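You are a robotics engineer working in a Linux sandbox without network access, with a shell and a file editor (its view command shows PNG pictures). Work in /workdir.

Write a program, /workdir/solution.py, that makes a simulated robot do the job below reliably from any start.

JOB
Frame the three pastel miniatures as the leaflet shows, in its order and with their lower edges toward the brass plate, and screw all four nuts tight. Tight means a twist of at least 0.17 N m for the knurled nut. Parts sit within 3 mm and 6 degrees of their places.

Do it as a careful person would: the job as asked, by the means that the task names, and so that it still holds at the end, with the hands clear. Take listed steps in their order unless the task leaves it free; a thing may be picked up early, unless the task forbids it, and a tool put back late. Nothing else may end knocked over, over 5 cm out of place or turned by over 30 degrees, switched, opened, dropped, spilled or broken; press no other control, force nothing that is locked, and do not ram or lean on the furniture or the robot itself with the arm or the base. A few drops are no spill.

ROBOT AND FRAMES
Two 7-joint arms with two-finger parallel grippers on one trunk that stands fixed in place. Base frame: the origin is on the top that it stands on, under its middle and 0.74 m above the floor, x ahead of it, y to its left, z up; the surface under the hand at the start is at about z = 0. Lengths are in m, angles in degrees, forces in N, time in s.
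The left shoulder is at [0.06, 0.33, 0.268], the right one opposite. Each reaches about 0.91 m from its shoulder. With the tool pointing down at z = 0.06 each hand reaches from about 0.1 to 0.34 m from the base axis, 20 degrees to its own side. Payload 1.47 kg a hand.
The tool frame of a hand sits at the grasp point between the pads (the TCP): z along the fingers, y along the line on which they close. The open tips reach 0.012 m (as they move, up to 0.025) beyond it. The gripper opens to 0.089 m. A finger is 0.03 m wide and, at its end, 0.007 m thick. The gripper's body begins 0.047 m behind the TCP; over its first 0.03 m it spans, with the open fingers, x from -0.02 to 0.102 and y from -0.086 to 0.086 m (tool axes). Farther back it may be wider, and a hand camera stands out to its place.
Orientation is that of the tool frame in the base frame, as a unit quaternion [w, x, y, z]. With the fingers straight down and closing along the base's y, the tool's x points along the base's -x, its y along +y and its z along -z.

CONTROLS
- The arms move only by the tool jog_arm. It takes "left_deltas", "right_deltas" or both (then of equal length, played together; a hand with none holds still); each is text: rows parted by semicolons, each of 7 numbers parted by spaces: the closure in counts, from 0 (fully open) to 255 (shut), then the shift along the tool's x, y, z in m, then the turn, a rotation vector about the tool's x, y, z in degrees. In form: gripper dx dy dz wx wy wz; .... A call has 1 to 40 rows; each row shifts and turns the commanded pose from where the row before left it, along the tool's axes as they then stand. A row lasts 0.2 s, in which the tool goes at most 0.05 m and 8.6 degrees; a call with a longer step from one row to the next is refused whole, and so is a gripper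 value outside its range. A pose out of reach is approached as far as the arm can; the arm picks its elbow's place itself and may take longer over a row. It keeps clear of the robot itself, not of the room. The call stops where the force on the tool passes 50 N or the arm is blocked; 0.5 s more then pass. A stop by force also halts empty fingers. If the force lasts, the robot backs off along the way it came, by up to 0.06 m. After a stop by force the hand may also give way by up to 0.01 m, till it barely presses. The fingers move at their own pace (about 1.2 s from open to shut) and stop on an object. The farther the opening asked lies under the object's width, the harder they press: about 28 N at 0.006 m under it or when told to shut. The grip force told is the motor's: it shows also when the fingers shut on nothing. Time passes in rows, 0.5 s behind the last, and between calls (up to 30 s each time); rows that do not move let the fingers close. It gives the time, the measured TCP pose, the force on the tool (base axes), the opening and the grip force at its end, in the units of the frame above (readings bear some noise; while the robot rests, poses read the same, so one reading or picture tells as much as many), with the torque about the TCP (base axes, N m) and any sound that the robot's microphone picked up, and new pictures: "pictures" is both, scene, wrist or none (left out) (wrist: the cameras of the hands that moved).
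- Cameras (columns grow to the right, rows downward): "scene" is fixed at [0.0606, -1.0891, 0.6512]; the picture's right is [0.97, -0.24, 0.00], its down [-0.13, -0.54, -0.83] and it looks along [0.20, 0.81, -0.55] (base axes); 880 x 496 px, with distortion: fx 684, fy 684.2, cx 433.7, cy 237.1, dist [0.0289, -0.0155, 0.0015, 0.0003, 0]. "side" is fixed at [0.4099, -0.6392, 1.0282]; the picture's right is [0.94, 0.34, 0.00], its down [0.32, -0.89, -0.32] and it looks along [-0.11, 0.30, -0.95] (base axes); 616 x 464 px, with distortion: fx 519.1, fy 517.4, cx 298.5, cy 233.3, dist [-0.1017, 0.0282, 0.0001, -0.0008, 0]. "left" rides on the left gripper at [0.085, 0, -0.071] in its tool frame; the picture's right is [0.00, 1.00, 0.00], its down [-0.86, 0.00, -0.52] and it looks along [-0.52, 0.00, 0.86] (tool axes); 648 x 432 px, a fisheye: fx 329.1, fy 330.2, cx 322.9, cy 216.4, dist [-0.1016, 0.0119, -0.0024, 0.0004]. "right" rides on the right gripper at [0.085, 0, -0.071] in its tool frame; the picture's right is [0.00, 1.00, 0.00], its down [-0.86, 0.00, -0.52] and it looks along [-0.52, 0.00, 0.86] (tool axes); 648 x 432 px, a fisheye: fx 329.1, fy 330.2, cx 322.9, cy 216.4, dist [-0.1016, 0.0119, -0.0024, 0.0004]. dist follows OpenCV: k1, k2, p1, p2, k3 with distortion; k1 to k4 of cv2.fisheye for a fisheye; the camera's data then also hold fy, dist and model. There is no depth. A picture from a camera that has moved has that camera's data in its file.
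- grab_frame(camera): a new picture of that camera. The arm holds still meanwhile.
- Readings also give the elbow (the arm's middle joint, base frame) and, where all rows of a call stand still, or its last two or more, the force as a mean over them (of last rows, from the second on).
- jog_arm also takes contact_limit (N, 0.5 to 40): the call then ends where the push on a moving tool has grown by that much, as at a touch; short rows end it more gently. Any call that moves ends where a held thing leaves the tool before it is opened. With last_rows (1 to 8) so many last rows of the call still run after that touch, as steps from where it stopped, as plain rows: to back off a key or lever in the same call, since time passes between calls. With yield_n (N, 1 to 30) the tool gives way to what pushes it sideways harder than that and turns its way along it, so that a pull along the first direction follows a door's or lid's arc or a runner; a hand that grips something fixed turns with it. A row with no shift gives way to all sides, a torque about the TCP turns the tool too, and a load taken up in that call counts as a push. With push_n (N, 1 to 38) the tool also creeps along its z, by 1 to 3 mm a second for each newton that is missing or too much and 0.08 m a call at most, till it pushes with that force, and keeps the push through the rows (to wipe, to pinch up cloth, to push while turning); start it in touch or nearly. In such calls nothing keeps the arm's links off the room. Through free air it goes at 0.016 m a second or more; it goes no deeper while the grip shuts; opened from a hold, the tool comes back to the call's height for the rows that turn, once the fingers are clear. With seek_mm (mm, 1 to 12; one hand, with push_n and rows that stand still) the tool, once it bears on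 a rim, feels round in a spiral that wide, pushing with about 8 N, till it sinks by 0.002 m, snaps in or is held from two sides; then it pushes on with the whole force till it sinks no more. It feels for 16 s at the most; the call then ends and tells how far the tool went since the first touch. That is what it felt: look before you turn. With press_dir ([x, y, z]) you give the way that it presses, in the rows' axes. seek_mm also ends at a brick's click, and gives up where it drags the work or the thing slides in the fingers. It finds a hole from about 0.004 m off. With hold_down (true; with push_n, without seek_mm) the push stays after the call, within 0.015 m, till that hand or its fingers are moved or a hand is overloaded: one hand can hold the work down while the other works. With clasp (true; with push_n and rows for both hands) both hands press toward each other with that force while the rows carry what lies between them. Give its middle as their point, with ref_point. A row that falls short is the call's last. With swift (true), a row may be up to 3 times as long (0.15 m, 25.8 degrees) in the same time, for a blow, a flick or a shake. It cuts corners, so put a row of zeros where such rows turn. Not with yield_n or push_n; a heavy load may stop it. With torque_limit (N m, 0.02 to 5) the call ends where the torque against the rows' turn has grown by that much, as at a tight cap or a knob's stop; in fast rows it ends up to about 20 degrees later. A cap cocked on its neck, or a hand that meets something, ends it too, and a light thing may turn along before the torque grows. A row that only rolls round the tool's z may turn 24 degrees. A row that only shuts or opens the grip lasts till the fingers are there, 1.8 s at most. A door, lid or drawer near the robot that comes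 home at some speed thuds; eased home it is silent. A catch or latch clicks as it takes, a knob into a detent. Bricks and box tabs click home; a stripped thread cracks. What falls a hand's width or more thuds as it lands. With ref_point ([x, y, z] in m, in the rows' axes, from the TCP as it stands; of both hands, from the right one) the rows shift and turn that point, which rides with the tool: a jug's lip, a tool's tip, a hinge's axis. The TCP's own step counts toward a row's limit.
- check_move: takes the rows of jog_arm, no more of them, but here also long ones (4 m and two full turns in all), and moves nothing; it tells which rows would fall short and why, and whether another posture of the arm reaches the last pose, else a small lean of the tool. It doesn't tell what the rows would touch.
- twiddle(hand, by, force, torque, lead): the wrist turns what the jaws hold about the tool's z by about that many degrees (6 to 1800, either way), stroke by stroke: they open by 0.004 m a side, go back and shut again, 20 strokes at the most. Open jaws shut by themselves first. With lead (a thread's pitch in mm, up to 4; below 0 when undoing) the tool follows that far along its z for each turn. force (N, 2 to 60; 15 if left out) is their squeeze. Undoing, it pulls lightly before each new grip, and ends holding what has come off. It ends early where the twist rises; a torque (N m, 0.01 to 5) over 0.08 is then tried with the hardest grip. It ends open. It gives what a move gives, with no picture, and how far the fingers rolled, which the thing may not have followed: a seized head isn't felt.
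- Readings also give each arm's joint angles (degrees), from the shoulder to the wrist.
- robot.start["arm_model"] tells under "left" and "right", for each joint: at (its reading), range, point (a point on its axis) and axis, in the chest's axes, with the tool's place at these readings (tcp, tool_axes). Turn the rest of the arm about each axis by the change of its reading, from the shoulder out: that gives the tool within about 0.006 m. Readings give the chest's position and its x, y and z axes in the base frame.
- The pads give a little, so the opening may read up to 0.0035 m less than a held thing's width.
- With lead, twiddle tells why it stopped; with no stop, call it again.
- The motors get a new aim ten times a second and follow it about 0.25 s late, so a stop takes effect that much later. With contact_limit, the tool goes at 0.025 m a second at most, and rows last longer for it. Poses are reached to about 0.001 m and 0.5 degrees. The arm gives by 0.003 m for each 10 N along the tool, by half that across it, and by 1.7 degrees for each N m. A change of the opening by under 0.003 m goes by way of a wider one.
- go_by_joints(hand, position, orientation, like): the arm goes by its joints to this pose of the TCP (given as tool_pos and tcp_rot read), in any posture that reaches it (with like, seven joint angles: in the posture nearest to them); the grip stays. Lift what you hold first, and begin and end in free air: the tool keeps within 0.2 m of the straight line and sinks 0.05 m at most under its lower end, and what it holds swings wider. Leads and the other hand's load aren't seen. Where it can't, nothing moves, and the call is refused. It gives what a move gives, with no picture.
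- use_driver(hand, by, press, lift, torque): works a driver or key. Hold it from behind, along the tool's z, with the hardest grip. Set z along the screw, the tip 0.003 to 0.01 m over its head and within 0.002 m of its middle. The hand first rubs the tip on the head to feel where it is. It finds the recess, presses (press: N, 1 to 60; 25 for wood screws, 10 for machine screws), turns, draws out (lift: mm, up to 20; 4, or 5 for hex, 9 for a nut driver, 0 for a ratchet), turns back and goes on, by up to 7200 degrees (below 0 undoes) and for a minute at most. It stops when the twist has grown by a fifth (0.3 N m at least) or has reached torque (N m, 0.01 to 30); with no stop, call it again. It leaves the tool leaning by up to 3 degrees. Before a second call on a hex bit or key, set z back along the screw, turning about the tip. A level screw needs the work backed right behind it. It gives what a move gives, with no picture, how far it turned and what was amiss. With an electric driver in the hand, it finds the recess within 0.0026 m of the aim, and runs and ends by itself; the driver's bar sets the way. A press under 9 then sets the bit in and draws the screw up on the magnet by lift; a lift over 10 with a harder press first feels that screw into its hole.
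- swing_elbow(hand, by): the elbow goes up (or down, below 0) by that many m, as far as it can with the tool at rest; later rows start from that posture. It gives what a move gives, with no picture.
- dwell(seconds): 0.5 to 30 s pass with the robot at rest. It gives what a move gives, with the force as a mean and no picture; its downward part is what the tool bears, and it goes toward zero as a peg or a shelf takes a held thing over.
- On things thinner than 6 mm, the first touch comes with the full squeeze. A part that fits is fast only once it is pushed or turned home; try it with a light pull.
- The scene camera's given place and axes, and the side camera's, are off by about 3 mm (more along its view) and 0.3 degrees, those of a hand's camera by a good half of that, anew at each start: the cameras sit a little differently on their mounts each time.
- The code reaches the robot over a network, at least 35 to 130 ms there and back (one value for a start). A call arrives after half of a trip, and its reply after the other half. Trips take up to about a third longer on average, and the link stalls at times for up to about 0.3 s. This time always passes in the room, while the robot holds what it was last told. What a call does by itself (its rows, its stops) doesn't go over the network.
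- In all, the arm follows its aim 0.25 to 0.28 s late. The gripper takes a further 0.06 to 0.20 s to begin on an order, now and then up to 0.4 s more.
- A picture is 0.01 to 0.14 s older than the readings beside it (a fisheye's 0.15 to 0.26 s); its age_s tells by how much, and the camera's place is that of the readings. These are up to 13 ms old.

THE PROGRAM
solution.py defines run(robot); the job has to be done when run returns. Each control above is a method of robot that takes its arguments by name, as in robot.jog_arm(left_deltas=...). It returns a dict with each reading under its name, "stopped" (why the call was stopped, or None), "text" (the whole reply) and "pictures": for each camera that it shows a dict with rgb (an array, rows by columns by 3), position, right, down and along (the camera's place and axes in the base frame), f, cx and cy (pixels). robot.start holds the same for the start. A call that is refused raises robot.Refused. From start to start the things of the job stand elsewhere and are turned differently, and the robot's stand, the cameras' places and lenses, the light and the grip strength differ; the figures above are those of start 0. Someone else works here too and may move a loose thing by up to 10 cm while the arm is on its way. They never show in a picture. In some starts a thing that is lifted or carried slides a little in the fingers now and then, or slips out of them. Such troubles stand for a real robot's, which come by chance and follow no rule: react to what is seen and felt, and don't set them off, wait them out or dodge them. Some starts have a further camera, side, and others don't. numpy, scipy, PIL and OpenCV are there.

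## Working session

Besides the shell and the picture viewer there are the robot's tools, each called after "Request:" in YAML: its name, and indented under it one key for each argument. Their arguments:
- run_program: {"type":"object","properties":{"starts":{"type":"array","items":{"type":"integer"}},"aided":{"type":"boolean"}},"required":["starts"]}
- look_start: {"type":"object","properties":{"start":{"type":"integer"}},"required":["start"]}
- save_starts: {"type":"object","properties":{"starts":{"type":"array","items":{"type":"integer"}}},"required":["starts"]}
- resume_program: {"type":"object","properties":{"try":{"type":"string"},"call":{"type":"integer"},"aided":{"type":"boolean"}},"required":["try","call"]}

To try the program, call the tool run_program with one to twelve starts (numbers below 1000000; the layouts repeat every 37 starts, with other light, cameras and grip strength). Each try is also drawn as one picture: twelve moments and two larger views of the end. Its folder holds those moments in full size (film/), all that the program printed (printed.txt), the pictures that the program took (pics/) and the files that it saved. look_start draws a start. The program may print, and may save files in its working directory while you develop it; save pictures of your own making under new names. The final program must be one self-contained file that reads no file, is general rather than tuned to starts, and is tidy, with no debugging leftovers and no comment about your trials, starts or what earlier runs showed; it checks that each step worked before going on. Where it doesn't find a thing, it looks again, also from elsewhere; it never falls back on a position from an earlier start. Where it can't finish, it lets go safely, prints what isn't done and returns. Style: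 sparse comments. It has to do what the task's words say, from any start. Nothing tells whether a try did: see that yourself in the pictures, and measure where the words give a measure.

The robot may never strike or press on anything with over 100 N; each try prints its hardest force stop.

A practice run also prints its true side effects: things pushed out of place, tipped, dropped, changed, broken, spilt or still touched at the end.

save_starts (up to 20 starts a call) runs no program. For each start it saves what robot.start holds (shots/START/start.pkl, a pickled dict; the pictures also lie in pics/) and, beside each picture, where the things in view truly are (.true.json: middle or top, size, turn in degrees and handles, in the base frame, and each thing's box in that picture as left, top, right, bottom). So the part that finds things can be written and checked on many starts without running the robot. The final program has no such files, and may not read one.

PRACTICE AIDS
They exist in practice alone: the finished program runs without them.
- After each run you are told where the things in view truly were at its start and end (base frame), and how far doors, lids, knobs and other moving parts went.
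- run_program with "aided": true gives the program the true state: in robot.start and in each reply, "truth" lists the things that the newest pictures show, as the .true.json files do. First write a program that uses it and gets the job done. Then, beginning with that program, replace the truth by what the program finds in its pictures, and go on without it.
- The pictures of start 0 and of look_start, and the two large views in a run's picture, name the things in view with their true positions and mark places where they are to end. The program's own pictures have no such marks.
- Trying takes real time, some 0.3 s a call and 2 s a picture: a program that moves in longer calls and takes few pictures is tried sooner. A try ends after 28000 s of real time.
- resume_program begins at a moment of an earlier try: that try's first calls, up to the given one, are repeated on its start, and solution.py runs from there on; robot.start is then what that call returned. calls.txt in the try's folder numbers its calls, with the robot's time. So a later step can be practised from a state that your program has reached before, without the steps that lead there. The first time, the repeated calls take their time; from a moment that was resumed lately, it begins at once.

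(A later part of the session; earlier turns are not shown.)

```bash
cd /workdir; cat dev/p3_cam.py dev/p4_fit.py
```

```text
# ---------------------------------------------------------------- cameras

class View:
    def __init__(self, picture, T=None):
        self.rgb = np.ascontiguousarray(picture["rgb"][..., :3]).astype(np.float32)
        given = pose(picture["position"], from_axes(picture["right"], picture["down"], picture["along"]))
        self.T = given if T is None else T
        self.focal = np.array([picture["f"], picture.get("fy", picture["f"])])
        self.middle = np.array([picture["cx"], picture["cy"]])
        self.k = np.r_[picture.get("dist", []), np.zeros(5)]
        self.fisheye = picture.get("model") == "fisheye"
        self.usable = np.zeros(self.rgb.shape[:2], np.uint8)
        self.usable[3:-3, 3:-3] = 1
        if self.fisheye:
            rows, columns = np.indices(self.usable.shape)
            self.usable[np.hypot(columns - self.middle[0], rows - self.middle[1]) > 0.92 * self.focal[0]] = 0
            self.usable[rows > self.middle[1] + 0.51 * self.focal[1]] = 0

    @property
    def eye(self):
        return self.T[:3, 3]

    def project(self, points):
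        c, k = (np.asarray(points, float) - self.eye) @ self.T[:3, :3], self.k
        r = np.maximum(np.hypot(c[..., 0], c[..., 1]), 1e-9)
        angle = np.arctan2(r, c[..., 2])
        if self.fisheye:
            t = np.minimum(angle, 1.4)
            flat = c[..., :2] * (t * np.polyval([k[3], k[2], k[1], k[0], 1], t * t) / r)[..., None]
        else:
            flat = c[..., :2] * (np.tan(np.minimum(angle, 0.9)) / r)[..., None]
            x, y = flat[..., 0], flat[..., 1]
            r2 = x * x + y * y
            flat = flat * np.polyval([k[4], k[1], k[0], 1], r2)[..., None] + np.stack(
                [2 * k[2] * x * y + k[3] * (r2 + 2 * x * x), k[2] * (r2 + 2 * y * y) + 2 * k[3] * x * y], -1)
        return flat * self.focal + self.middle

    def sample(self, pixels, image=None):
        image = self.rgb if image is None else image
        grid = pixels.reshape(len(pixels), -1, 2).astype(np.float32)
        out = cv2.remap(image, grid, None, cv2.INTER_LINEAR, borderMode=cv2.BORDER_CONSTANT)
        return out.reshape(pixels.shape[:-1] + image.shape[2:])

    def shows(self, pixels):
        return self.sample(pixels, self.usable) > 0

    def blank(self, balls):
        """Marks what these balls hide as unusable."""
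        way = balls[:, :3] - self.eye
        distance = np.linalg.norm(way, axis=1)
        ahead = (way @ self.T[:3, 2] > 0.2 * distance) & (distance > 1.3 * balls[:, 3])
        across = unit(np.cross(way, self.T[:3, 2] + 1e-3))
        turn = np.linspace(0, 2 * np.pi, 12, endpoint=False)[:, None, None]
        rim = np.cos(turn) * across + np.sin(turn) * np.cross(unit(way), across)
        rim = self.project(balls[:, :3] + rim * (1.05 * balls[:, 3:] + 0.0025))
        for i in np.flatnonzero(ahead):
            cv2.fillConvexPoly(self.usable, np.int32(np.round(rim[:, i])), 0)
        self.usable = cv2.morphologyEx(self.usable, cv2.MORPH_OPEN, np.ones((15, 15), np.uint8))

    def without(self, solids):
        """A copy in which these solids, each spanned by points, are unusable."""
        view = copy.copy(self)
        view.usable = self.usable.copy()
        for points in solids:
            cv2.fillConvexPoly(view.usable, cv2.convexHull(np.int32(np.round(self.project(points)))), 0)
        return view


# ---------------------------------------------------------------- fitting outlines to pictures
# An outline maps the eye's place to points on a thing's visible edges, the edges' directions and the way out.

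def rectangle(x, y, half_x, half_y, z=0.0, step=0.004):
    rows = []
    for out, along, a, b in ((X, Y, half_x, half_y), (Y, X, half_y, half_x)):
        for side in (1, -1):
            rows += [[[x, y, z] + side * a * out + s * along, along, side * out]
                     for s in np.linspace(0.003 - b, b - 0.003, int(2 * b / step))]
    return np.array(rows)


MAT_EDGES = np.vstack([rectangle(0, 0, *np.array(SIZE["frame"][:2]) / 2, step=0.005)]
                      + [rectangle(x, WINDOW_Y, *WINDOW_HALF, step=0.005) * [[1], [1], [-1]] for x in WINDOW_X]
                      + [rectangle(0, -0.0485, 0.03, 0.0065, 0.0007, 0.003) * [[1], [1], [-1]]])


def mat_outline(eye):
    return MAT_EDGES


BOARD_EDGES = rectangle(*BOARD_MIDDLE, *BOARD_HALF, BOARD_TOP, 0.012)


def board_outline(eye):
    return BOARD_EDGES


LEAFLET_SLOPE = rot(X, 60)
LEAFLET_EDGES = rectangle(0, 0.1485, 0.21, 0.1485, step=0.006)
LEAFLET_EDGES = LEAFLET_EDGES[LEAFLET_EDGES[:, 0, 1] < 0.2] @ LEAFLET_SLOPE.T


def leaflet_outline(eye):
    return LEAFLET_EDGES


def circle(x, y, z, radius, n=20):
    turn = np.linspace(0, 2 * np.pi, n, endpoint=False)
    out = np.c_[np.cos(turn), np.sin(turn), 0 * turn]
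    return np.stack([[x, y, z] + radius * out, np.cross(Z, out), out], 1)


def box_outline(size, marks=()):
    half, edges = np.array(size) / 2, []
    for (a, b, c), sb, sc in itertools.product(((0, 1, 2), (1, 0, 2), (2, 0, 1)), (1, -1), (1, -1)):
        along, out = np.eye(3)[a], sb * np.eye(3)[b] + sc * np.eye(3)[c]
        steps = np.linspace(0.0025 - half[a], half[a] - 0.0025, int(size[a] / (0.003 if size[a] > 0.03 else 0.002)) - 1)
        edges.append((b, sb, c, sc, np.array([[out * half + s * along - half[2] * Z, along, out] for s in steps])))

    def outline(eye):
        e = eye + half[2] * Z
        facing = [(int(sb * e[b] > half[b]) + int(sc * e[c] > half[c]), c == 2 and sc == 1, rows)
                  for b, sb, c, sc, rows in edges]
        return np.vstack([rows for front, top, rows in facing if front == 1 or (front == 2 and top)] + list(marks))
    return outline


NUT_RIMS = [circle(0, 0, z, radius, 48) for radius, z in ((0.011, 0), (0.0125, -0.002), (0.0125, -0.014),
                                                          (0.0095, -0.016))]


def nut_outline(eye):
    r, out = SIZE["nut"][0] / 2, NUT_RIMS[0][:, 2]
    faces, rows = [Z, 4 * out + 3 * Z, out, 2 * out - 3 * Z, -Z], []
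    for i, rim in enumerate(NUT_RIMS):
        before, after = (((eye - rim[:, 0]) * face).sum(1) > 0 for face in faces[i:i + 2])
        edges = np.stack([rim[:, 0], rim[:, 1], unit(faces[i]) + unit(faces[i + 1])], 1)
        rows.append(edges[(before != after) | (before & (i == 0))])
    if np.hypot(*eye[:2]) > 3 * r:
        for side in (1, -1):
            n = rot(Z, heading(eye) + side * np.degrees(np.arccos(r / np.hypot(*eye[:2])))) @ X
            rows.append([[r * n + z * Z, Z, n] for z in np.linspace(-0.003, -0.013, 6)])
    return np.vstack(rows)


OUTLINES = {"miniature": box_outline(SIZE["miniature"]), "nut": nut_outline,
            "bar": box_outline(SIZE["bar"], [circle(0, y, 0, 0.0049) for y in STUDS[:2, 1]]),
            "edgewise bar": box_outline(SIZE["edgewise bar"])}


PANE_EDGES = np.vstack([rectangle(0, 0, *np.array(SIZE["pane"][:2]) / 2)]
                       + [circle(*stud, 0, 0.0039, 12) * [[1], [1], [-1]] for stud in STUDS])


def pane_outline(eye):
    return PANE_EDGES


def far_edge_outline(eye):
    return PANE_EDGES[PANE_EDGES[:, 0, 1] > SIZE["pane"][1] / 2 - 0.001]


def outline_at(T, outline):
    """The outline of a thing that stands at T."""
    def moved(eye):
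        edges = outline(apply(inv(T), eye)) @ T[:3, :3].T
        edges[:, 0] += T[:3, 3]
        return edges
    return moved


def other_colour(inside, outside):
    return np.linalg.norm(inside - outside, axis=-1) / np.sqrt(3)


def whiter_inside(inside, outside):
    return np.maximum(inside[..., 2] - outside[..., 2], 0)


def brighter_inside(inside, outside):
    return np.maximum(inside.mean(-1) - outside.mean(-1), 0)


def veiled_inside(inside, outside):
    return np.maximum((inside - outside) @ [-1.67, 2.33, 0.33], 0)


def find_edges(view, T, outline, contrast, radius, hiders):
    """For each visible outline point: its place, the pixel shift per m of its motion, the contrast across it."""
    edges = outline(apply(inv(T), view.eye))
    points, along, out = apply(T, edges[:, 0]), edges[:, 1] @ T[:3, :3].T, edges[:, 2] @ T[:3, :3].T
    pixels = view.project(points)
    slope = np.stack([view.project(points + 1e-4 * axis) - pixels for axis in np.eye(3)], -1) / 1e-4
    tangent = unit(np.einsum("nij,nj->ni", slope, along))
    normal = tangent[:, ::-1] * [-1, 1]
    normal *= np.where(np.einsum("ni,nij,nj->n", normal, slope, out) < 0, -1, 1)[:, None]
    seen = view.shows(pixels + 2 * normal) & view.shows(pixels - 2 * normal)
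    if hiders:
        seen &= ~behind(view.eye, points, hiders)
    if not seen.any():
        return None
    points, pixels, tangent, normal = points[seen], pixels[seen], tangent[seen], normal[seen]
    offsets = np.arange(-radius - 1, radius + 1.1, 0.5)
    line = pixels[:, None] + offsets[:, None] * normal[:, None]
    profile = sum(view.sample(line + k * tangent[:, None]) for k in (-2, -1, 0, 1, 2)) / 5
    strength = contrast(profile[:, :-4], profile[:, 4:]) * view.shows(line)[:, 2:-2]
    shade = cv2.blur(profile.mean(2), (13, 1), borderType=cv2.BORDER_REPLICATE)[:, 2:-2] + 12
    return points, np.einsum("ni,nij->nj", normal, slope[seen]), offsets[2:-2], strength, shade


def pick_edges(offsets, strength, shade, expected, spread, faint):
    """Offset of the most telling edge near where it is expected, and how far it can be trusted."""
    peak = np.zeros(strength.shape, bool)
    peak[:, 1:-1] = (strength[:, 1:-1] >= strength[:, :-2]) & (strength[:, 1:-1] > strength[:, 2:])
    clear = peak * np.minimum(strength / shade / faint, 2.5) ** 2
    at = (clear / (1 + ((offsets - expected[:, None]) / spread) ** 2)).argmax(1)
    rows = np.arange(len(at))
    near = np.abs(offsets - offsets[at, None]) < 1.6
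    mass = np.maximum(strength - 0.6 * strength[rows, at, None], 0) * near + 1e-9
    return (mass * offsets).sum(1) / mass.sum(1), np.clip(clear[rows, at] - 0.25, 0, 1)


def motion_rows(points, slope, T):
    return np.c_[slope @ T[:3, :3], np.cross(points - T[:3, 3], slope) @ T[:3, :3]]


def settle_edges(J, found, doubt, prior, radius, faint):
    """Least-squares step that lays the outline on the edges found; also the share of it that then lies on one."""
    offsets, strength, shade = found
    step = np.zeros(J.shape[1])
    for spread in np.geomspace(radius, max(0.6, radius / 5), 5):
        offset, trust = pick_edges(offsets, strength, shade, J @ step, spread, faint)
        weight = trust / (1 + ((offset - J @ step) / spread) ** 2) ** 2 / (1 + spread) ** 2
        step = np.linalg.solve(J.T @ (weight[:, None] * J) + np.diag(doubt ** -2.0),
                               J.T @ (weight * offset) + prior / doubt ** 2)
    return step, trust * (np.abs(offset - J @ step) < 1.0)


def fit(views, T, outline, contrast, doubt, radii=(10, 5, 3), hiders=(), faint=0.1):
    """Moves T onto the thing; doubt is how far it may be off along and about its own axes (m, degrees)."""
    doubt = np.maximum(np.r_[doubt[:3], np.radians(doubt[3:])], 1e-7)
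    start, hits = T, np.zeros(1)
    for radius in radii:
        found = [f for f in (find_edges(view, T, outline, contrast, radius, hiders) for view in views) if f]
        if sum(len(f[0]) for f in found) < 12:
            return T, 0.0
        points, slope, strength, shade = (np.concatenate([f[i] for f in found]) for i in (0, 1, 3, 4))
        back = inv(T) @ start
        step, hits = settle_edges(motion_rows(points, slope, T), (found[0][2], strength, shade), doubt,
                                  np.r_[back[:3, 3], rotvec(back[:3, :3])], radius, faint)
        T = T @ twist(step)
    return T, hits.mean()


def fit_frame(views, T, hiders=(), radii=(10, 5, 3)):
    return fit(views, T, mat_outline, brighter_inside, [0.01, 0.01, 0, 0, 0, 5], radii, hiders, 0.08)


def fit_mount(views, frame, mount):
    """Finds the frame, and where the camera sits on its hand, from views all round the frame."""
    doubt = np.r_[0.02, 0.02, [1e-7] * 3, 0.2, [0.002] * 3, [0.005] * 3]
    hits = np.zeros(1)
    for radius in (10, 6, 3, 3):
        rows, parts = [], []
        for view in views:
            view.T = view.tool @ mount
            found = find_edges(view, frame, mat_outline, brighter_inside, radius, ())
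            if found:
                rows.append(np.c_[motion_rows(*found[:2], frame), -motion_rows(*found[:2], view.T)])
                parts.append(found)
        if not parts:
            break
        back = inv(mount) @ MOUNT
        step, hits = settle_edges(np.vstack(rows), (parts[0][2], *(np.vstack([f[i] for f in parts]) for i in (3, 4))),
                                  doubt, np.r_[np.zeros(6), back[:3, 3], rotvec(back[:3, :3])], radius, 0.2)
        frame, mount = frame @ twist(step[:6]), mount @ twist(step[6:])
    return frame, mount, hits.mean()


# ---------------------------------------------------------------- spotting things

def stamp(half, yaw, step):
    """A thing's own x and y at each cell of a square patch in which it lies turned by yaw."""
    cells = sheet(pose(R=rot(Z, -yaw)), half, half, step)
    return cells[..., 0], cells[..., 1]


def correlate(image, kernel):
    return cv2.filter2D(image, -1, kernel.astype(np.float32), borderType=cv2.BORDER_CONSTANT)


def spot_frame(view):
    """Best match for the white mat with its dark windows and brass plate: pose and likeness."""
    step = 0.005
    ground = sheet(pose([0.5, 0, MAT_TOP]), 0.55, 0.75, step)
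    pixels = view.project(ground)
    shown = view.shows(pixels).astype(np.float32)
    image = view.sample(pixels).min(2) / 255 * shown
    best = 0.0, None
    for yaw in range(0, 360, 6):
        x, y = stamp(0.16, yaw, step)
        area = (np.abs(x) < 0.142) & (np.abs(y) < 0.072)
        pattern = np.where((np.abs(x) < 0.13) & (np.abs(y) < 0.06), 1.0, 0.4)
        pattern[(np.abs(np.abs(np.abs(x) - 0.036) - 0.036) < WINDOW_HALF[0])
                & (np.abs(y - WINDOW_Y) < WINDOW_HALF[1])] = 0.2
        pattern[(np.abs(x) < 0.03) & (np.abs(y + 0.049) < 0.0065)] = 0.2
        pattern = (pattern - pattern[area].mean()) / pattern[area].std() * area
        count = np.maximum(correlate(shown, area), 1)
        mean = correlate(image, area) / count
        spread = np.sqrt(np.maximum(correlate(image * image, area) / count - mean * mean, 0) + 0.003)
        likeness = (correlate(image, pattern) - mean * correlate(shown, pattern)) / spread / area.sum()
        at = np.unravel_index(likeness.argmax(), likeness.shape)
        if likeness[at] > best[0]:
            best = likeness[at], pose(ground[at], rot(Z, yaw))
    return best
```

```bash
cd /workdir; cat dev/p5_parts.py
```

```text
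# ---------------------------------------------------------------- finding the loose parts
# Redness, yellowness and lightness against the grey board, in bands from a miniature's upper edge to its lower.
LOOKS = {"sunset": [[0.21, 0.24, 0.26, 0.26, 0.21, -0.12, -0.17, -0.10, 0.10, 0.11],
                    [-0.08, 0.02, 0.14, 0.25, 0.28, -0.19, -0.22, -0.07, 0.22, 0.23],
                    [0.26, 0.30, 0.31, 0.33, 0.31, -0.01, 0.01, 0.10, 0.29, 0.29]],
         "birch": [[0.19, 0.18, 0.20, 0.20, 0.13, 0.03, 0.03, 0.24, 0.30, 0.38],
                   [0.57, 0.59, 0.63, 0.60, 0.40, 0.18, 0.14, 0.37, 0.45, 0.56],
                   [0.16, 0.18, 0.18, 0.16, 0.09, -0.01, -0.07, 0.00, -0.03, -0.16]],
         "moonlight": [[-0.24, -0.24, -0.21, -0.24, -0.25, -0.26, -0.36, -0.23, -0.28, -0.39],
                       [-0.55, -0.56, -0.50, -0.56, -0.59, -0.59, -0.56, -0.33, -0.42, -0.58],
                       [-0.45, -0.44, -0.36, -0.47, -0.50, -0.49, -0.28, 0.02, -0.10, -0.30]]}
CELL, GRAIN = 0.002, 0.0005


def kind_of(name):
    return "miniature" if name in ORDER else name


def tints(rgb):
    r, g, b = np.moveaxis(np.log(rgb + 6), -1, 0)
    return np.stack([r - g, (r + g) / 2 - b, (r + g + b) / 3], -1)


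def clarity(view, points):
    """How well the view shows these points of a level surface; 1 is just enough."""
    way = view.eye - points
    distance = np.linalg.norm(way, axis=-1)
    inside = np.minimum(cv2.distanceTransform(view.usable, cv2.DIST_L2, 3) / 20, 1)
    return (way[..., 2] / distance) ** 6 / distance ** 4 / 3 * view.sample(view.project(points), inside)


def chart(views, ground):
    """The tints on a grid of points as the views together show them, and the clarity there."""
    weights = [clarity(view, ground) for view in views]
    total = sum(weights) + 1e-9
    rgb = sum(view.sample(view.project(ground)) * weight[..., None] for view, weight in zip(views, weights))
    return tints(rgb / total[..., None]).astype(np.float32), total


def edges_by_heading(image, shown):
    """For every fifth degree, how plainly the chart's tint changes that way at each cell, from 0 to 1."""
    inner = cv2.erode(shown.astype(np.uint8), np.ones((3, 3), np.uint8))[..., None]
    x, y = (cv2.Sobel(image / np.float32([0.08, 0.13, 0.2]), -1, dx, 1 - dx, scale=0.25) * inner for dx in (0, 1))
    xx, xy, yy = (x * x).sum(2), (x * y).sum(2), (y * y).sum(2)
    edges = {}
    for yaw in range(0, 180, 5):
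        c, s = np.float32(rot(Z, yaw)[:2, 0])
        across = np.clip(c * c * xx + 2 * c * s * xy + s * s * yy, 0, xx + yy)
        plain = np.clip(np.sqrt(across) - 1.2 * np.sqrt(xx + yy - across), 0, 1)
        edges[yaw] = cv2.dilate(plain, np.ones((2, 2), np.uint8), anchor=(0, 0))
    return edges


def gathered(image, offsets):
    """At each cell, the image's mean over these offsets from it."""
    cells = np.round(offsets[:, :2] / CELL - 0.5).astype(int)
    pad = np.abs(cells).max()
    padded, (n, m) = np.pad(image, pad), image.shape
    return sum(padded[i:i + n, j:j + m] for i, j in cells + pad) / len(cells)


def peaks(score, least, most):
    tops = np.argwhere((score > least) & (score == cv2.dilate(score, np.ones((5, 5), np.uint8))))
    kept = []
    for at in sorted(map(tuple, tops), key=lambda at: -score[at]):
        if len(kept) < most and all(np.hypot(*np.subtract(at, other)) * CELL > 0.018 for other in kept):
            kept.append(at)
    return kept


def spot_boxes(kind, edges, image):
    """Cells and yaws at which the chart shows the outline of a miniature, a bar or the pane."""
    half, scores, light = np.array(SIZE[kind][:2]) / 2, [], image[..., 2]
    pits = np.clip((cv2.blur(light, (9, 9)) - cv2.blur(light, (2, 2), anchor=(0, 0))) / 0.3, 0, 1)
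    for yaw in edges:
        R, sides = rot(Z, yaw), []
        for a, b in ((0, 1), (1, 0)):
            line = np.linspace(-1, 1, int(half[b] / 0.004) + 2)[:, None] * (half[b] - 0.003) * R[:, b]
            sides += [gathered(edges[(yaw + 90 * a) % 180], line + side * half[a] * R[:, a]) for side in (1, -1)]
        ends = gathered(pits, STUDS[:2, 1:] * R[:, 1]) if kind == "bar" else np.minimum(*sides[2:])
        scores.append((sum(sides) / 2 + np.minimum(*sides[:2]) + ends) / 4)
    return [(at, 5 * int(np.argmax([score[at] for score in scores]))) for at in peaks(np.max(scores, 0), 0.55, 7)]


def spot_nuts(edges, image, shown):
    """Cells at which the chart shows something small and round, or small and golden."""
    ring = np.array([rot(Z, yaw) @ X for yaw in range(0, 360, 20)])
    circular = sum(gathered(edges[20 * i % 180], 0.012 * ring[i:i + 1]) for i in range(18)) / 18
    gold = np.clip(image[..., 1] - 1.5 * np.abs(image[..., 0] - 0.1), 0, 0.7) * shown
    golden = cv2.blur(gold, (7, 7)) - np.max([gathered(gold, 0.023 * ring[i:i + 3]) for i in range(0, 18, 3)], 0)
    return [(at, 0) for at in peaks(np.float32((np.maximum(circular, 0.4 + golden) + 0.3 * golden) * shown), 0.65, 9)]


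def best_views(views, point, most=3):
    ranked = sorted(((clarity(view, point[None])[0], i) for i, view in enumerate(views)), reverse=True)
    return [views[i] for clear, i in ranked[:most] if clear > 0.3]


def hollowness(views, T):
    """How much darker a face is at T than round about it, in the view that faces it best; None if none does."""
    points = apply(T, np.vstack([circle(0, 0, 0, radius, 12)[:, 0] for radius in (0.0015, 0.0072)]))
    facing = [(unit(view.eye - T[:3, 3]) @ T[:3, 2], i) for i, view in enumerate(views)
              if view.shows(view.project(points)).all()]
    if not facing or max(facing)[0] < 0.3:
        return None
    view = views[max(facing)[1]]
    light = tints(view.sample(view.project(points)))[:, 2]
    return np.median(light[12:]) - light[:12].mean()


def flipped(kind, T):
    return T @ turned_about([0, 0, -SIZE[kind][2] / 2], X, 180)


def middle_of(kind, T):
    return apply(T, [0, 0, -SIZE[kind][2] / 2])


def name_picture(views, T, grey):
    """Which miniature lies at T, if any: its name, and T with y toward its upper edge."""
    image, clear = chart(views, sheet(T @ pose([0, 0.0019, 0]), 0.022, 0.0361, 0.0038)[:, :-1])
    weight = (clear > 1e-6)[..., None] + 1e-9
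    bands = (((image - grey) * weight).sum(0) / weight.sum(0)).reshape(10, 2, 3).mean(1)
    seen = (clear > 1e-6).mean(0).reshape(10, 2).min(1) > 0.4
    if seen.sum() < 7:
        return None
    # The hand's shadow makes the lightness slope, so only what departs from a straight line counts.
    line, matches = np.vander(np.flatnonzero(seen), 2), []
    for name, turn in itertools.product(ORDER, (0, 180)):
        a, b = ((c - line @ np.linalg.pinv(line) @ c * Z - c.mean(0) * [0.6, 0.6, 0]) / [0.06, 0.1, 0.2]
                for c in (np.array(LOOKS[name]).T[::1 if turn else -1][seen], bands[seen]))
        strength = np.clip((a * b).sum() / (a * a).sum(), 0.6, 1.4)
        matches.append((np.sqrt(np.mean((b / strength - a) ** 2)), name, turn))
    (mismatch, name, turn), (second, _, _) = sorted(matches)[:2]
    return (name, T @ pose(R=rot(Z, turn))) if mismatch < min(1.2, 0.7 * second) else None


def grain(view, T, margin=0):
    """The fine detail of a miniature's face as if seen from straight above, with a margin of so many cells."""
    pixels = view.project(sheet(T, 0.025 + margin * GRAIN, 0.036 + margin * GRAIN, GRAIN))
    image, shown = np.log(view.sample(pixels) + 6), view.shows(pixels)[..., None].astype(np.float32)
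    smooth = cv2.GaussianBlur(image * shown, (0, 0), 4) / (cv2.GaussianBlur(shown, (0, 0), 4)[..., None] + 1e-6)
    return np.clip(image - smooth, -0.25, 0.25) * shown


def match_face(view, T, face, motions):
    """Slides T, and tries these other motions of it, till the face seen earlier lies on the view's; also how well."""
    def slid(T, margin):
        likeness = cv2.matchTemplate(grain(view, T, margin), face, cv2.TM_CCORR_NORMED)
        likeness = cv2.resize(likeness, None, fx=5, fy=5, interpolation=cv2.INTER_CUBIC)
        at = np.unravel_index(likeness.argmax(), likeness.shape)
        return T @ pose([*((np.array(at) - 2) / 5 - margin) * GRAIN, 0]), float(likeness[at])

    steps = np.array(list(itertools.product((0, 1, -1), repeat=len(motions)))) @ motions
    best = max((slid(T @ twist(size * step), 32) for size in (1, 2) for step in steps), key=lambda found: found[1])
    for size in (0.5, 0.5, 0.25, 0.25, 0.12, 0.06):
        best = max((slid(best[0] @ twist(size * step), 8) for step in steps), key=lambda found: found[1])
    return best


def is_brown(views, T, grey):
    points = sheet(T, 0.003, 0.051, 0.003).reshape(-1, 3)
    seen = np.vstack([tints(view.sample(view.project(points)))[view.shows(view.project(points))] for view in views])
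    red, _, light = np.median(seen, 0) - grey if len(seen) else np.zeros(3)
    return red > 0.08 and light < red / 2


def is_golden(views, T, grey):
    points = middle_of("nut", T) + np.vstack([circle(0, 0, 0.004, r, 12)[:, 0] for r in (0.004, 0.008, 0.0105)])
    seen = [tints(view.sample(view.project(points)))[view.shows(view.project(points))] - grey for view in views]
    return any(np.percentile(t[:, 1] - t[:, 0] + 0.4 * np.maximum(t[:, 2], 0), 70) > 0.35 for t in seen if len(t))
```

```bash
cd /workdir; cat dev/p6_hand.py dev/p7_bench.py
```

```text
# ---------------------------------------------------------------- one arm and its hand

class Hand:
    def __init__(self, robot, side, readings):
        self.robot, self.side, self.readings = robot, side, readings
        self.chain = Chain(robot.start["arm_model"][side],
                           pose(readings["chest position"], np.array(readings["chest axes"]).T))
        self.mount, self.aim, self.asked = MOUNT, self.pose, OPEN
        self.load = self.hold = self.grip = self.waits = None
        self.parked = False

    def read(self, name):
        return self.readings[f"{self.side}_{name}"]

    @property
    def pose(self):
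        w, x, y, z = self.read("tcp_rot")
        return pose(self.read("tool_pos"), Rotation.from_quat([x, y, z, w]).as_matrix())

    @property
    def joints(self):
        return np.radians(self.read("joint angles"))

    @property
    def holds(self):
        return self.read("gripper_force") > 5 and self.read("opening") > self.asked + 0.0015

    def shape(self):
        """The hand and its load in the tool frame."""
        balls = hand_balls(self.read("opening"))
        return np.vstack([balls, placed(self.hold, part_balls(self.load.kind))]) if self.load else balls

    def balls(self, opaque=False):
        shape = hand_balls(self.read("opening")) if opaque and self.load and self.load.kind == "pane" else self.shape()
        return np.vstack([self.chain.balls(self.joints)[1], placed(self.pose, shape)])

    def call(self, control, **arguments):
        try:
            reply = getattr(self.robot, control)(**arguments)
        except self.robot.Refused as refusal:
            raise Trouble(f"{control} was refused: {refusal}")
        self.readings.update(reply)
        if self.load and not self.holds:
            part, self.load, self.aim = self.load, None, self.pose
            part.T = self.pose @ self.hold
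            raise Trouble(f"the {part.name} slipped out of the fingers")
        return reply

    def arrive(self, goal, reply):
        distance, angle = gap(goal, self.pose)
        self.aim = self.pose if reply["stopped"] or distance > 0.004 or angle > 2.5 else goal
        if reply["stopped"] or distance > 0.012 or angle > 5:
            raise Trouble(reply["stopped"] or f"the {self.side} hand fell short")

    def rows(self, start, goal, opening, step):
        distance, angle = gap(start, goal)
        n = int(max(1, np.ceil(distance / step), np.ceil(angle / min(8, 600 * step))))
        closure = int(np.clip(round((OPEN - opening) / 0.0003496), 0, 255))
        poses = [between(start, goal, i / n) for i in range(n + 1)]
        steps = [inv(a) @ b for a, b in zip(poses, poses[1:])]
        return [f"{closure} " + " ".join(f"{v:.6f}" for v in np.r_[s[:3, 3], np.degrees(rotvec(s[:3, :3]))])
                for s in steps]

    def follow(self, path, step=0.02):
        """Goes through pairs of tool pose and opening."""
        rows, start, self.parked = [], self.aim, False
        for goal, opening in path:
            rows += self.rows(start, goal, opening, step)
            start, self.asked = goal, opening
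        for i in range(0, len(rows), 40):
            reply = self.call("jog_arm", **{f"{self.side}_deltas": "; ".join(rows[i:i + 40])})
            if reply["stopped"]:
                break
        self.arrive(start, reply)

    def move(self, *poses, step=0.02):
        self.follow([(T, self.asked) for T in poses], step)

    def feel(self, goal, force, step=0.002):
        """Goes toward the goal until something pushes back; tells how far short of it that was."""
        way, self.parked = goal[:3, 3] - self.aim[:3, 3], False
        rows = self.rows(self.aim, goal, self.asked, max(step, np.linalg.norm(way) / 39))[:40]
        reply = self.call("jog_arm", contact_limit=force, **{f"{self.side}_deltas": "; ".join(rows)})
        if not reply["stopped"]:
            self.arrive(goal, reply)
            return 0.0
        short = float(np.clip((goal[:3, 3] - self.pose[:3, 3]) @ unit(way), 1e-6, np.linalg.norm(way)))
        self.aim = between(goal, self.aim, short / np.linalg.norm(way))
        return short

    def press(self, force, rows):
        """Pushes straight down, giving way to all sides, so that a part finds its own way onto a stud."""
        self.call("jog_arm", push_n=force, yield_n=1, press_dir=(-self.aim[2, :3]).tolist(),
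                  **{f"{self.side}_deltas": "; ".join(self.rows(self.aim, self.aim, self.asked, 0.02) * rows)})
        self.aim = self.pose

    def rub(self, goal, force):
        """Goes to the goal while pushing straight down."""
        self.call("jog_arm", push_n=force, press_dir=(-self.aim[2, :3]).tolist(),
                  **{f"{self.side}_deltas": "; ".join(self.rows(self.aim, goal, self.asked, 0.003))})
        self.aim = self.pose

    def strain(self):
        self.call("dwell", seconds=0.6)
        return np.r_[self.read("ft_force"), self.read("wrist_torque")]

    def open(self, opening, rows=1):
        if self.load and opening > self.asked:
            self.load.T, self.load = self.pose @ self.hold, None
        self.follow([(self.aim, min(opening, OPEN))] * rows)

    def swing(self, q, goal):
        x, y, z, w = Rotation.from_matrix(goal[:3, :3]).as_quat().tolist()
        self.parked = False
        self.arrive(goal, self.call("go_by_joints", hand=self.side, position=goal[:3, 3].tolist(),
                                    orientation=[w, x, y, z], like=np.degrees(q).tolist()))

    def look(self):
        self.call("dwell", seconds=0.5)
        view = View(self.robot.grab_frame(camera=self.side)["pictures"][self.side], self.pose @ self.mount)
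        view.tool = self.pose
        view.blank(placed(self.pose, hand_balls(self.read("opening"))))
        return view


class Space:
    """What one arm has to keep clear of, and how it gets about in between."""

    def __init__(self, hand, balls, boxes):
        self.chain, self.boxes = hand.chain, boxes
        self.balls = np.vstack([MAST, balls])
        self.foot = hand.chain.balls(hand.joints)[1][:7]

    def tool_room(self, T, shape):
        balls = placed(T, shape)
        return min(room_to_boxes(balls, self.boxes), room_to_balls(balls, np.vstack([self.balls, self.foot])) - 0.01)

    def arm_room(self, q, shape, margin):
        T, links = self.chain.balls(q)
        hand = placed(T, shape)
        return min(room_to_boxes(links[7:], self.boxes) - 0.015, room_to_boxes(hand, self.boxes) - margin,
                   room_to_balls(np.vstack([links[9:], hand]), self.balls) - 0.012,
                   room_to_balls(np.vstack([links[22:], hand]), links[:13]) - 0.012)

    def follow(self, q, poses):
        """The joint angles at each pose, when the arm goes on from q by small moves."""
        run = [q]
        for T in poses:
            run.append(self.chain.solve(T, run[-1]))
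            if run[-1] is None or np.abs(run[-1] - run[-2]).max() > 0.8:
                return None
        return run

    def serves(self, q, poses, shape):
        run = self.follow(q, poses)
        return run is not None and all(self.arm_room(later, shape, -1) >= 0 for later in run[1:])

    def postures(self, poses, shape, margin=0.01):
        """Joint angles for the first pose from which the others follow by small moves."""
        if self.tool_room(poses[0], shape) >= margin:
            for seed in self.chain.seeds(poses[0]):
                q = self.chain.solve(poses[0], seed)
                if q is not None and self.arm_room(q, shape, margin) >= 0 and self.serves(q, poses[1:], shape):
                    yield q

    def posture(self, poses, shape):
        return next(self.postures(poses, shape), None)

    def ease(self, q, poses):
        """The least room on such a run, counting the joints' distance from their stops too."""
        return min(min(self.arm_room(now, hand_balls(OPEN), -1), 0.2 * (now - self.chain.low).min(),
                       0.2 * (self.chain.high - now).min()) for now in self.follow(q, poses))

    def carry(self, q, start, poses, shape):
        """A run of tool poses that takes a load from start to the first pose, and the joint angles at its end."""
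        if self.posture(poses, shape) is not None:
            slack = min(0, self.arm_room(q, shape, 0.008) - 0.002)
            for path in self.chain.arcs(start, poses[0]):
                run = self.follow(q, path)
                if (run and self.serves(run[-1], poses[1:], shape)
                        and all(self.arm_room(now, shape, 0.008) >= slack for now in run[1:])):
                    return path, run[-1]
        return None

    def route(self, start, end, shape):
        """Joint angles to go through, each leg a straight and nearly level run of the joints."""
        slack = min(0, self.arm_room(start, shape, 0.008) - 0.002)

        def clear(a, b):
            n = int(np.abs(b - a).max() / 0.05) + 2
            return all(self.arm_room(a + (b - a) * s, shape, 0.008) >= slack
                       for s in sorted(np.arange(1, n) / n, key=lambda s: abs(s - 0.5)))

        def lifted(q, height):
            above = self.chain.solve(raised(self.chain.forward(q)[0], height), q)
            return q if above is None else above

        def detour(spread):
            return np.clip((start + end) / 2 + random.normal(0, spread, 7), self.chain.low, self.chain.high)

        random = np.random.default_rng(0)
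        ways = itertools.chain([[]], ([lifted(start, h), lifted(end, h)] for h in (0.04, 0.1, 0.18)),
                               ([lifted(start, 0.06), detour(0.2 + 0.005 * i), lifted(end, 0.06)] for i in range(120)))
        for way in ways:
            stops = [start, *way, end]
            if all(clear(a, b) for a, b in zip(stops, stops[1:])):
                return [q for a, b in zip(stops, stops[1:]) for q in self.legs(a, b)]
        return None

    def legs(self, a, b):
        ends = [self.chain.forward(q)[0][:3, 3] for q in (a, b)]
        middle = self.chain.forward((a + b) / 2)[0][:3, 3]
        if (np.linalg.norm(middle - np.mean(ends, 0)) > 0.1 or middle[2] < min(ends[0][2], ends[1][2]) - 0.02):
            return self.legs(a, (a + b) / 2) + self.legs((a + b) / 2, b)
        return [b] if np.abs(b - a).max() > 1e-6 else []


# ---------------------------------------------------------------- the bench: what is where

class Part:
    def __init__(self, kind, name, T=None, support=1.0):
        self.kind, self.name, self.T, self.support = kind, name, T, support
        self.seat, self.face, self.tight = None, None, False

    @property
    def middle(self):
        return middle_of(self.kind, self.T)

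    @property
    def squared(self):
        """Its pose once the pads have closed on it: a bar rolls until its sides are upright."""
        roll = np.degrees(np.arctan2(self.T[2, 0], self.T[2, 2])) if self.name == "bar" else 0
        return self.T @ turned_about([0, 0, -SIZE[self.kind][2] / 2], Y, roll)

    def is_near(self, other, distance):
        return other.T is not None and np.linalg.norm((other.middle - self.middle)[:2]) < distance

    def lies_on(self, other):
        return (self.name != other.name and self.middle[2] > other.middle[2] + 0.003
                and room_to_boxes(self.balls(), [other.box()]) < 0.003)

    def balls(self):
        return placed(self.T, part_balls(self.kind))

    def box(self, margin=0.0):
        return box(self.T, np.add(SIZE[self.kind], [2 * margin, 2 * margin, 0]))


class Bench:
    GAZE = unit([-0.26, 0, 0.966])

    def __init__(self, robot):
        self.robot = robot
        readings = dict(robot.start)
        self.left, self.right = self.hands = [Hand(robot, side, readings) for side in ("left", "right")]
        self.frame = self.board = self.leaflet = self.grey = None
        self.pane = Part("pane", "pane")
        self.parts, self.failed = [self.pane], []

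    @property
    def main(self):
        return self.by_reach(self.frame[:3, 3])[0]

    @property
    def stand(self):
        """Where the pane lies while it is on its rests."""
        return self.board @ pose([*PANE_STAND, REST_TOP + SIZE["pane"][2]], rot(Z, -90))

    def seated(self):
        return [p for p in self.parts if p.seat is not None]

    def other(self, hand):
        return self.right if hand is self.left else self.left

    def fixtures(self):
        """The table and, once the board is known, what stands round it: rests, leaflet, wall, peg rail, shelf."""
        boxes = [block(np.eye(4), [-2, -2, -1], [2, 2, 0])]
        if self.board is not None:
            B, (x, y) = self.board, PANE_STAND
            boxes += [block(B, [*BOARD_MIDDLE - BOARD_HALF, -0.1], [*BOARD_MIDDLE + BOARD_HALF, BOARD_TOP]),
                      *(box(B @ pose([x, y + side, REST_TOP]), (0.07, 0.01, 0.03)) for side in (-0.072, 0.072)),
                      self.leaflet_box(),
                      block(B, [-2, 0.32, 0], [2, 1, 2]), block(B, [-0.53, 0.23, 0.38], [0.13, 1, 0.52]),
                      block(B, [-2, 0.07, 0.7], [2, 1, 2])]
        return boxes

    def leaflet_box(self):
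        if self.leaflet is None:
            return block(self.board @ pose([0, 0.105, 0.006], LEAFLET_SLOPE), [-0.285, -0.007, -0.3], [0.285, 0.31, 0])
        return block(self.leaflet @ pose(R=LEAFLET_SLOPE), [-0.213, -0.007, -0.3], [0.213, 0.3, 0.003])

    def frame_boxes(self):
        if self.frame is None:
            return []
        return [box(self.frame, SIZE["frame"])] + [
            box(self.frame @ pose([*stud, STUD_TOP - MAT_TOP]), (0.006, 0.006, STUD_TOP - MAT_TOP)) for stud in STUDS]

    def part_boxes(self, but=None):
        return [p.box(0 if p.seat is not None else 0.002) for p in self.parts if p.T is not None and p is not but]

    def off_board(self, points):
        """How far each point lies outside the board's two pairs of edges."""
        return np.abs(apply(inv(self.board), points)[..., :2] - BOARD_MIDDLE) - BOARD_HALF

    def resting(self, kind, middle, yaw, on_side=False):
        """The poses a part can lie in with its middle over this point: flat, propped up, or on top of things."""
        (w, l, t), R = SIZE[kind], rot(Z, yaw)
        span = (t, 0.004 if kind == "nut" else l) if on_side else (w, l)
        foot = sheet(pose(R=R), *np.array(span) / 2, min(span) / 12).reshape(-1, 3)
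        foot = foot[np.linalg.norm(foot, axis=1) < (0.0115 if kind == "nut" else l)]
        others = [p.box() for p in self.parts if p.T is not None and (p.kind != "pane" or middle[2] > 0.024)
                  and (not kind.endswith(kind_of(p.name)) or np.linalg.norm((p.middle - middle)[:2]) > 0.015)]
        bare, poses = self.fixtures()[:2], []
        near = [b for b in self.fixtures()[2:4] + self.frame_boxes() + others
                if room_to_boxes(np.array([[*middle, l / 2 + w / 4]]), [b]) < 0.02]
        for boxes in [bare, bare + near][:1 + bool(near)]:
            for aside in 0.004 * np.vstack([0 * Z, self.board[:3, :2].T, -self.board[:3, :2].T]):
                T = shifted(settled(foot, middle + aside, (w if on_side else t) / 2, boxes), -aside)
                T = T @ pose(R=R @ rot(Y, 90 * on_side)) @ pose([0, 0, t / 2])
                if all(distance > 0.003 or angle > 0.3 / l for distance, angle in (gap(T, P) for P in poses)):
                    poses.append(T)
        return poses

    def space(self, hand, but=None, alone=False):
        """What the hand must avoid; alone supposes the other arm has been parked."""
        other = self.other(hand)
        balls = other.balls()
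        if alone and not other.parked:
            T, q = self.parking(other)[0]
            balls = np.vstack([other.chain.balls(q)[1], placed(T, other.shape())])
        return Space(hand, balls, self.fixtures() + self.frame_boxes() + self.part_boxes(but))

    def go(self, hand, *poses):
        """Takes the empty hand to the first pose, in a posture that also serves the others; tells if it got there."""
        space, shape = self.space(hand), hand.shape()
        for q in itertools.islice(space.postures(poses, shape), 4):
            route = space.route(hand.joints, q, shape)
            try:
                if route is not None:
                    for stop in route[:-1]:
                        hand.swing(stop, hand.chain.forward(stop)[0])
                    hand.swing(q, poses[0])
                    return True
            except Trouble:
                continue
        return False

    def carry(self, hand, *poses):
        found = self.space(hand).carry(hand.joints, hand.aim, poses, hand.shape())
        if found is None:
            raise Trouble(f"there is no way to carry the {hand.load.name}")
        hand.move(*found[0], step=0.025)

    def parking(self, hand):
        """Tool poses and joint angles at which the hand can wait, those most out of the other arm's way first."""
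        if hand.waits is None:
            space, shape = Space(hand, MAST, self.fixtures()), hand_balls(OPEN)
            busy = np.linspace(self.other(hand).chain.shoulder, apply(self.board, [0.05, -0.1, 0]), 6)
            spots = [pose(hand.chain.shoulder * [1, 1, 0] + rot(Z, a) @ [span, 0, 0.26], downward(a + turn))
                     for a in range(-120, 121, 10) for span, turn in ((0.42, 0), (0.3, 0), (0.3, 90), (0.3, -90))]
            spots = [T for T in spots
                     if abs(apply(inv(self.board), T[:3, 3])[0]) < 0.85 and space.tool_room(T, shape) > 0.06]
            spots.sort(key=lambda T: -room_to_balls(placed(T, shape), np.c_[busy, np.zeros(6)]))
            found = ((T, q) for T in spots for q in itertools.islice(space.postures([T], shape, 0.06), 1))
            hand.waits = list(itertools.islice(found, 8))
        return hand.waits

    def park(self, hand):
        if not hand.parked:
            if not any(self.go(hand, T) for T, _ in self.parking(hand)):
                raise Trouble(f"the {hand.side} hand has no place to wait")
            hand.parked = True

    def try_park(self, hand):
        with contextlib.suppress(Trouble):
            self.park(hand)

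    def look(self, hand):
        view = hand.look()
        view.blank(np.vstack([MAST, self.other(hand).balls(opaque=True), hand.balls()[:26]]))
        return view

    def gazes(self, hand, target, distance, yaws, leans=(0, 12, -12, 25, -25)):
        """Tool poses from which the camera has the target in the free half of its picture."""
        outward = (target - hand.chain.shoulder) * [1, 1, 0]
        for lean, yaw in itertools.product(leans, yaws):
            R = rot(np.cross(outward, Z), lean) @ downward(yaw)
            yield pose(target - R @ (hand.mount[:3, 3] + distance * self.GAZE), R)

    def look_at(self, hand, target, distance, yaws=None):
        if yaws is None:
            now, outward = heading(hand.aim[:3, 0]), heading(target - hand.chain.shoulder)
            yaws = sorted(outward + np.arange(-135, 136, 45), key=lambda yaw: abs(wrapped(yaw - now)))
        for T in self.gazes(hand, target, distance, yaws):
            if self.space(hand).tool_room(T, hand.shape()) > 0.025 and self.go(hand, T):
                return self.look(hand)
        return None

    def look_from(self, hand, eye, points):
        """A picture from this very place, with the points clear of the fingers."""
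        across, now = np.cross(eye - hand.chain.shoulder, Z), heading(hand.aim[:3, 0])
        for lean, turn in itertools.product((0, 15, -15, 30), sorted(range(-180, 180, 30), key=abs)):
            R = rot(across, lean) @ downward(now + turn)
            T = pose(eye - R @ hand.mount[:3, 3], R)
            x, y, z = apply(inv(T @ hand.mount), points).T
            if ((np.abs(x) < z) & (y > -0.62 * z) & (y < 0.16 * z)).all():
                if self.space(hand).tool_room(T, hand.shape()) > 0.02 and self.go(hand, T):
                    return self.look(hand)
        return None

    def by_reach(self, point):
        return sorted(self.hands, key=lambda hand: abs(np.linalg.norm((point - hand.chain.shoulder)[:2]) - 0.42))

    def glances(self):
        """The pictures of the start, then new ones from higher up and turned aside."""
        start = self.robot.start["pictures"]
        for name in sorted(start, key=lambda name: name not in ("left", "right")):
            view = View(start[name])
            view.blank(np.vstack([hand.balls() for hand in self.hands]))
            yield view
        for hand in self.hands:
            place, yaw = hand.aim[:3, 3] + 0.07 * Z, heading(hand.aim[:3, 0])
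            for turn in (0, 60, 120, -60, -120):
                if self.go(hand, pose(place, downward(yaw + turn))):
                    yield self.look(hand)

    def find_frame(self):
        for view in self.glances():
            likeness, T = spot_frame(view)
            if likeness > 0.6:
                T, support = fit_frame([view], T, radii=(6, 3))
                if support > 0.8:
                    self.frame, self.board = T, level(T, 0)
                    return
        raise Trouble("the frame is not in sight")

    def check_frame(self, views):
        hiders = [p.box(0.001) for p in self.parts if p.T is not None and p.kind != "pane"] + self.frame_boxes()[1:]
        hiders += [box(raised(h.pose @ h.hold, 0.001), np.add(SIZE[h.load.kind], 0.002)) for h in self.hands
                   if h.load and h.load.kind != "pane"]
        T, support = fit_frame(views, self.frame, hiders, (6, 3, 3))
        if support < 0.6:
            T, support = fit_frame(views, T, hiders, (20, 12, 6, 3))
        if support < 0.6:
            likeness, T = spot_frame(views[0])
            T, support = fit_frame(views, T, hiders) if likeness > 0.4 else (T, 0)
            if support < 0.6 or gap(T, self.frame)[1] > 90:
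                raise Trouble("the frame cannot be made out")
        distance, angle = gap(T, self.frame)
        self.frame = T
        for part in self.seated():
            part.T = T @ part.seat
        if distance > 0.012 or angle > 6:
            raise Trouble("the frame has moved")

    def calibrate(self, hand):
        """Measures the frame from all round it, and with it the place of this hand's camera."""
        self.park(self.other(hand))
        outward, views = heading(self.frame[:3, 3] - hand.chain.shoulder), []
        for farther in (0, 0.05):
            for turn, x, distance in ((-140, 0.05, 0.19), (-70, -0.05, 0.24), (0, 0, 0.17), (70, 0.05, 0.24),
                                      (140, -0.05, 0.19)):
                yaws = outward + turn * np.array([1, 0.8, 0.6])
                views += filter(None, [self.look_at(hand, apply(self.frame, [x, 0, 0]), distance + farther, yaws)])
            frame, mount, support = fit_mount(views, self.frame, hand.mount)
            if len(views) >= 3 and support > 0.75:
                self.frame, hand.mount = frame, mount
                return views
            with contextlib.suppress(Trouble):
                self.check_frame(views[-1:])
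            views = []
        raise Trouble("the frame could not be measured")

    def measure_fixtures(self, views):
        board, support = fit(views, level(self.frame, 0), board_outline, other_colour, [0.01, 0.01, 0, 0, 0, 3])
        if support > 0.55:
            self.board = board
        tries = [fit(views, self.board @ pose([x, 0.12, 0.006]), leaflet_outline, whiter_inside,
                     [0.01, 0.01, 0, 0, 0, 2], (16, 8, 4), faint=0.06) for x in np.linspace(-0.06, 0.06, 7)]
        leaflet, support = max(tries, key=lambda found: found[1])
        if support > 0.75:
            self.leaflet = leaflet
```

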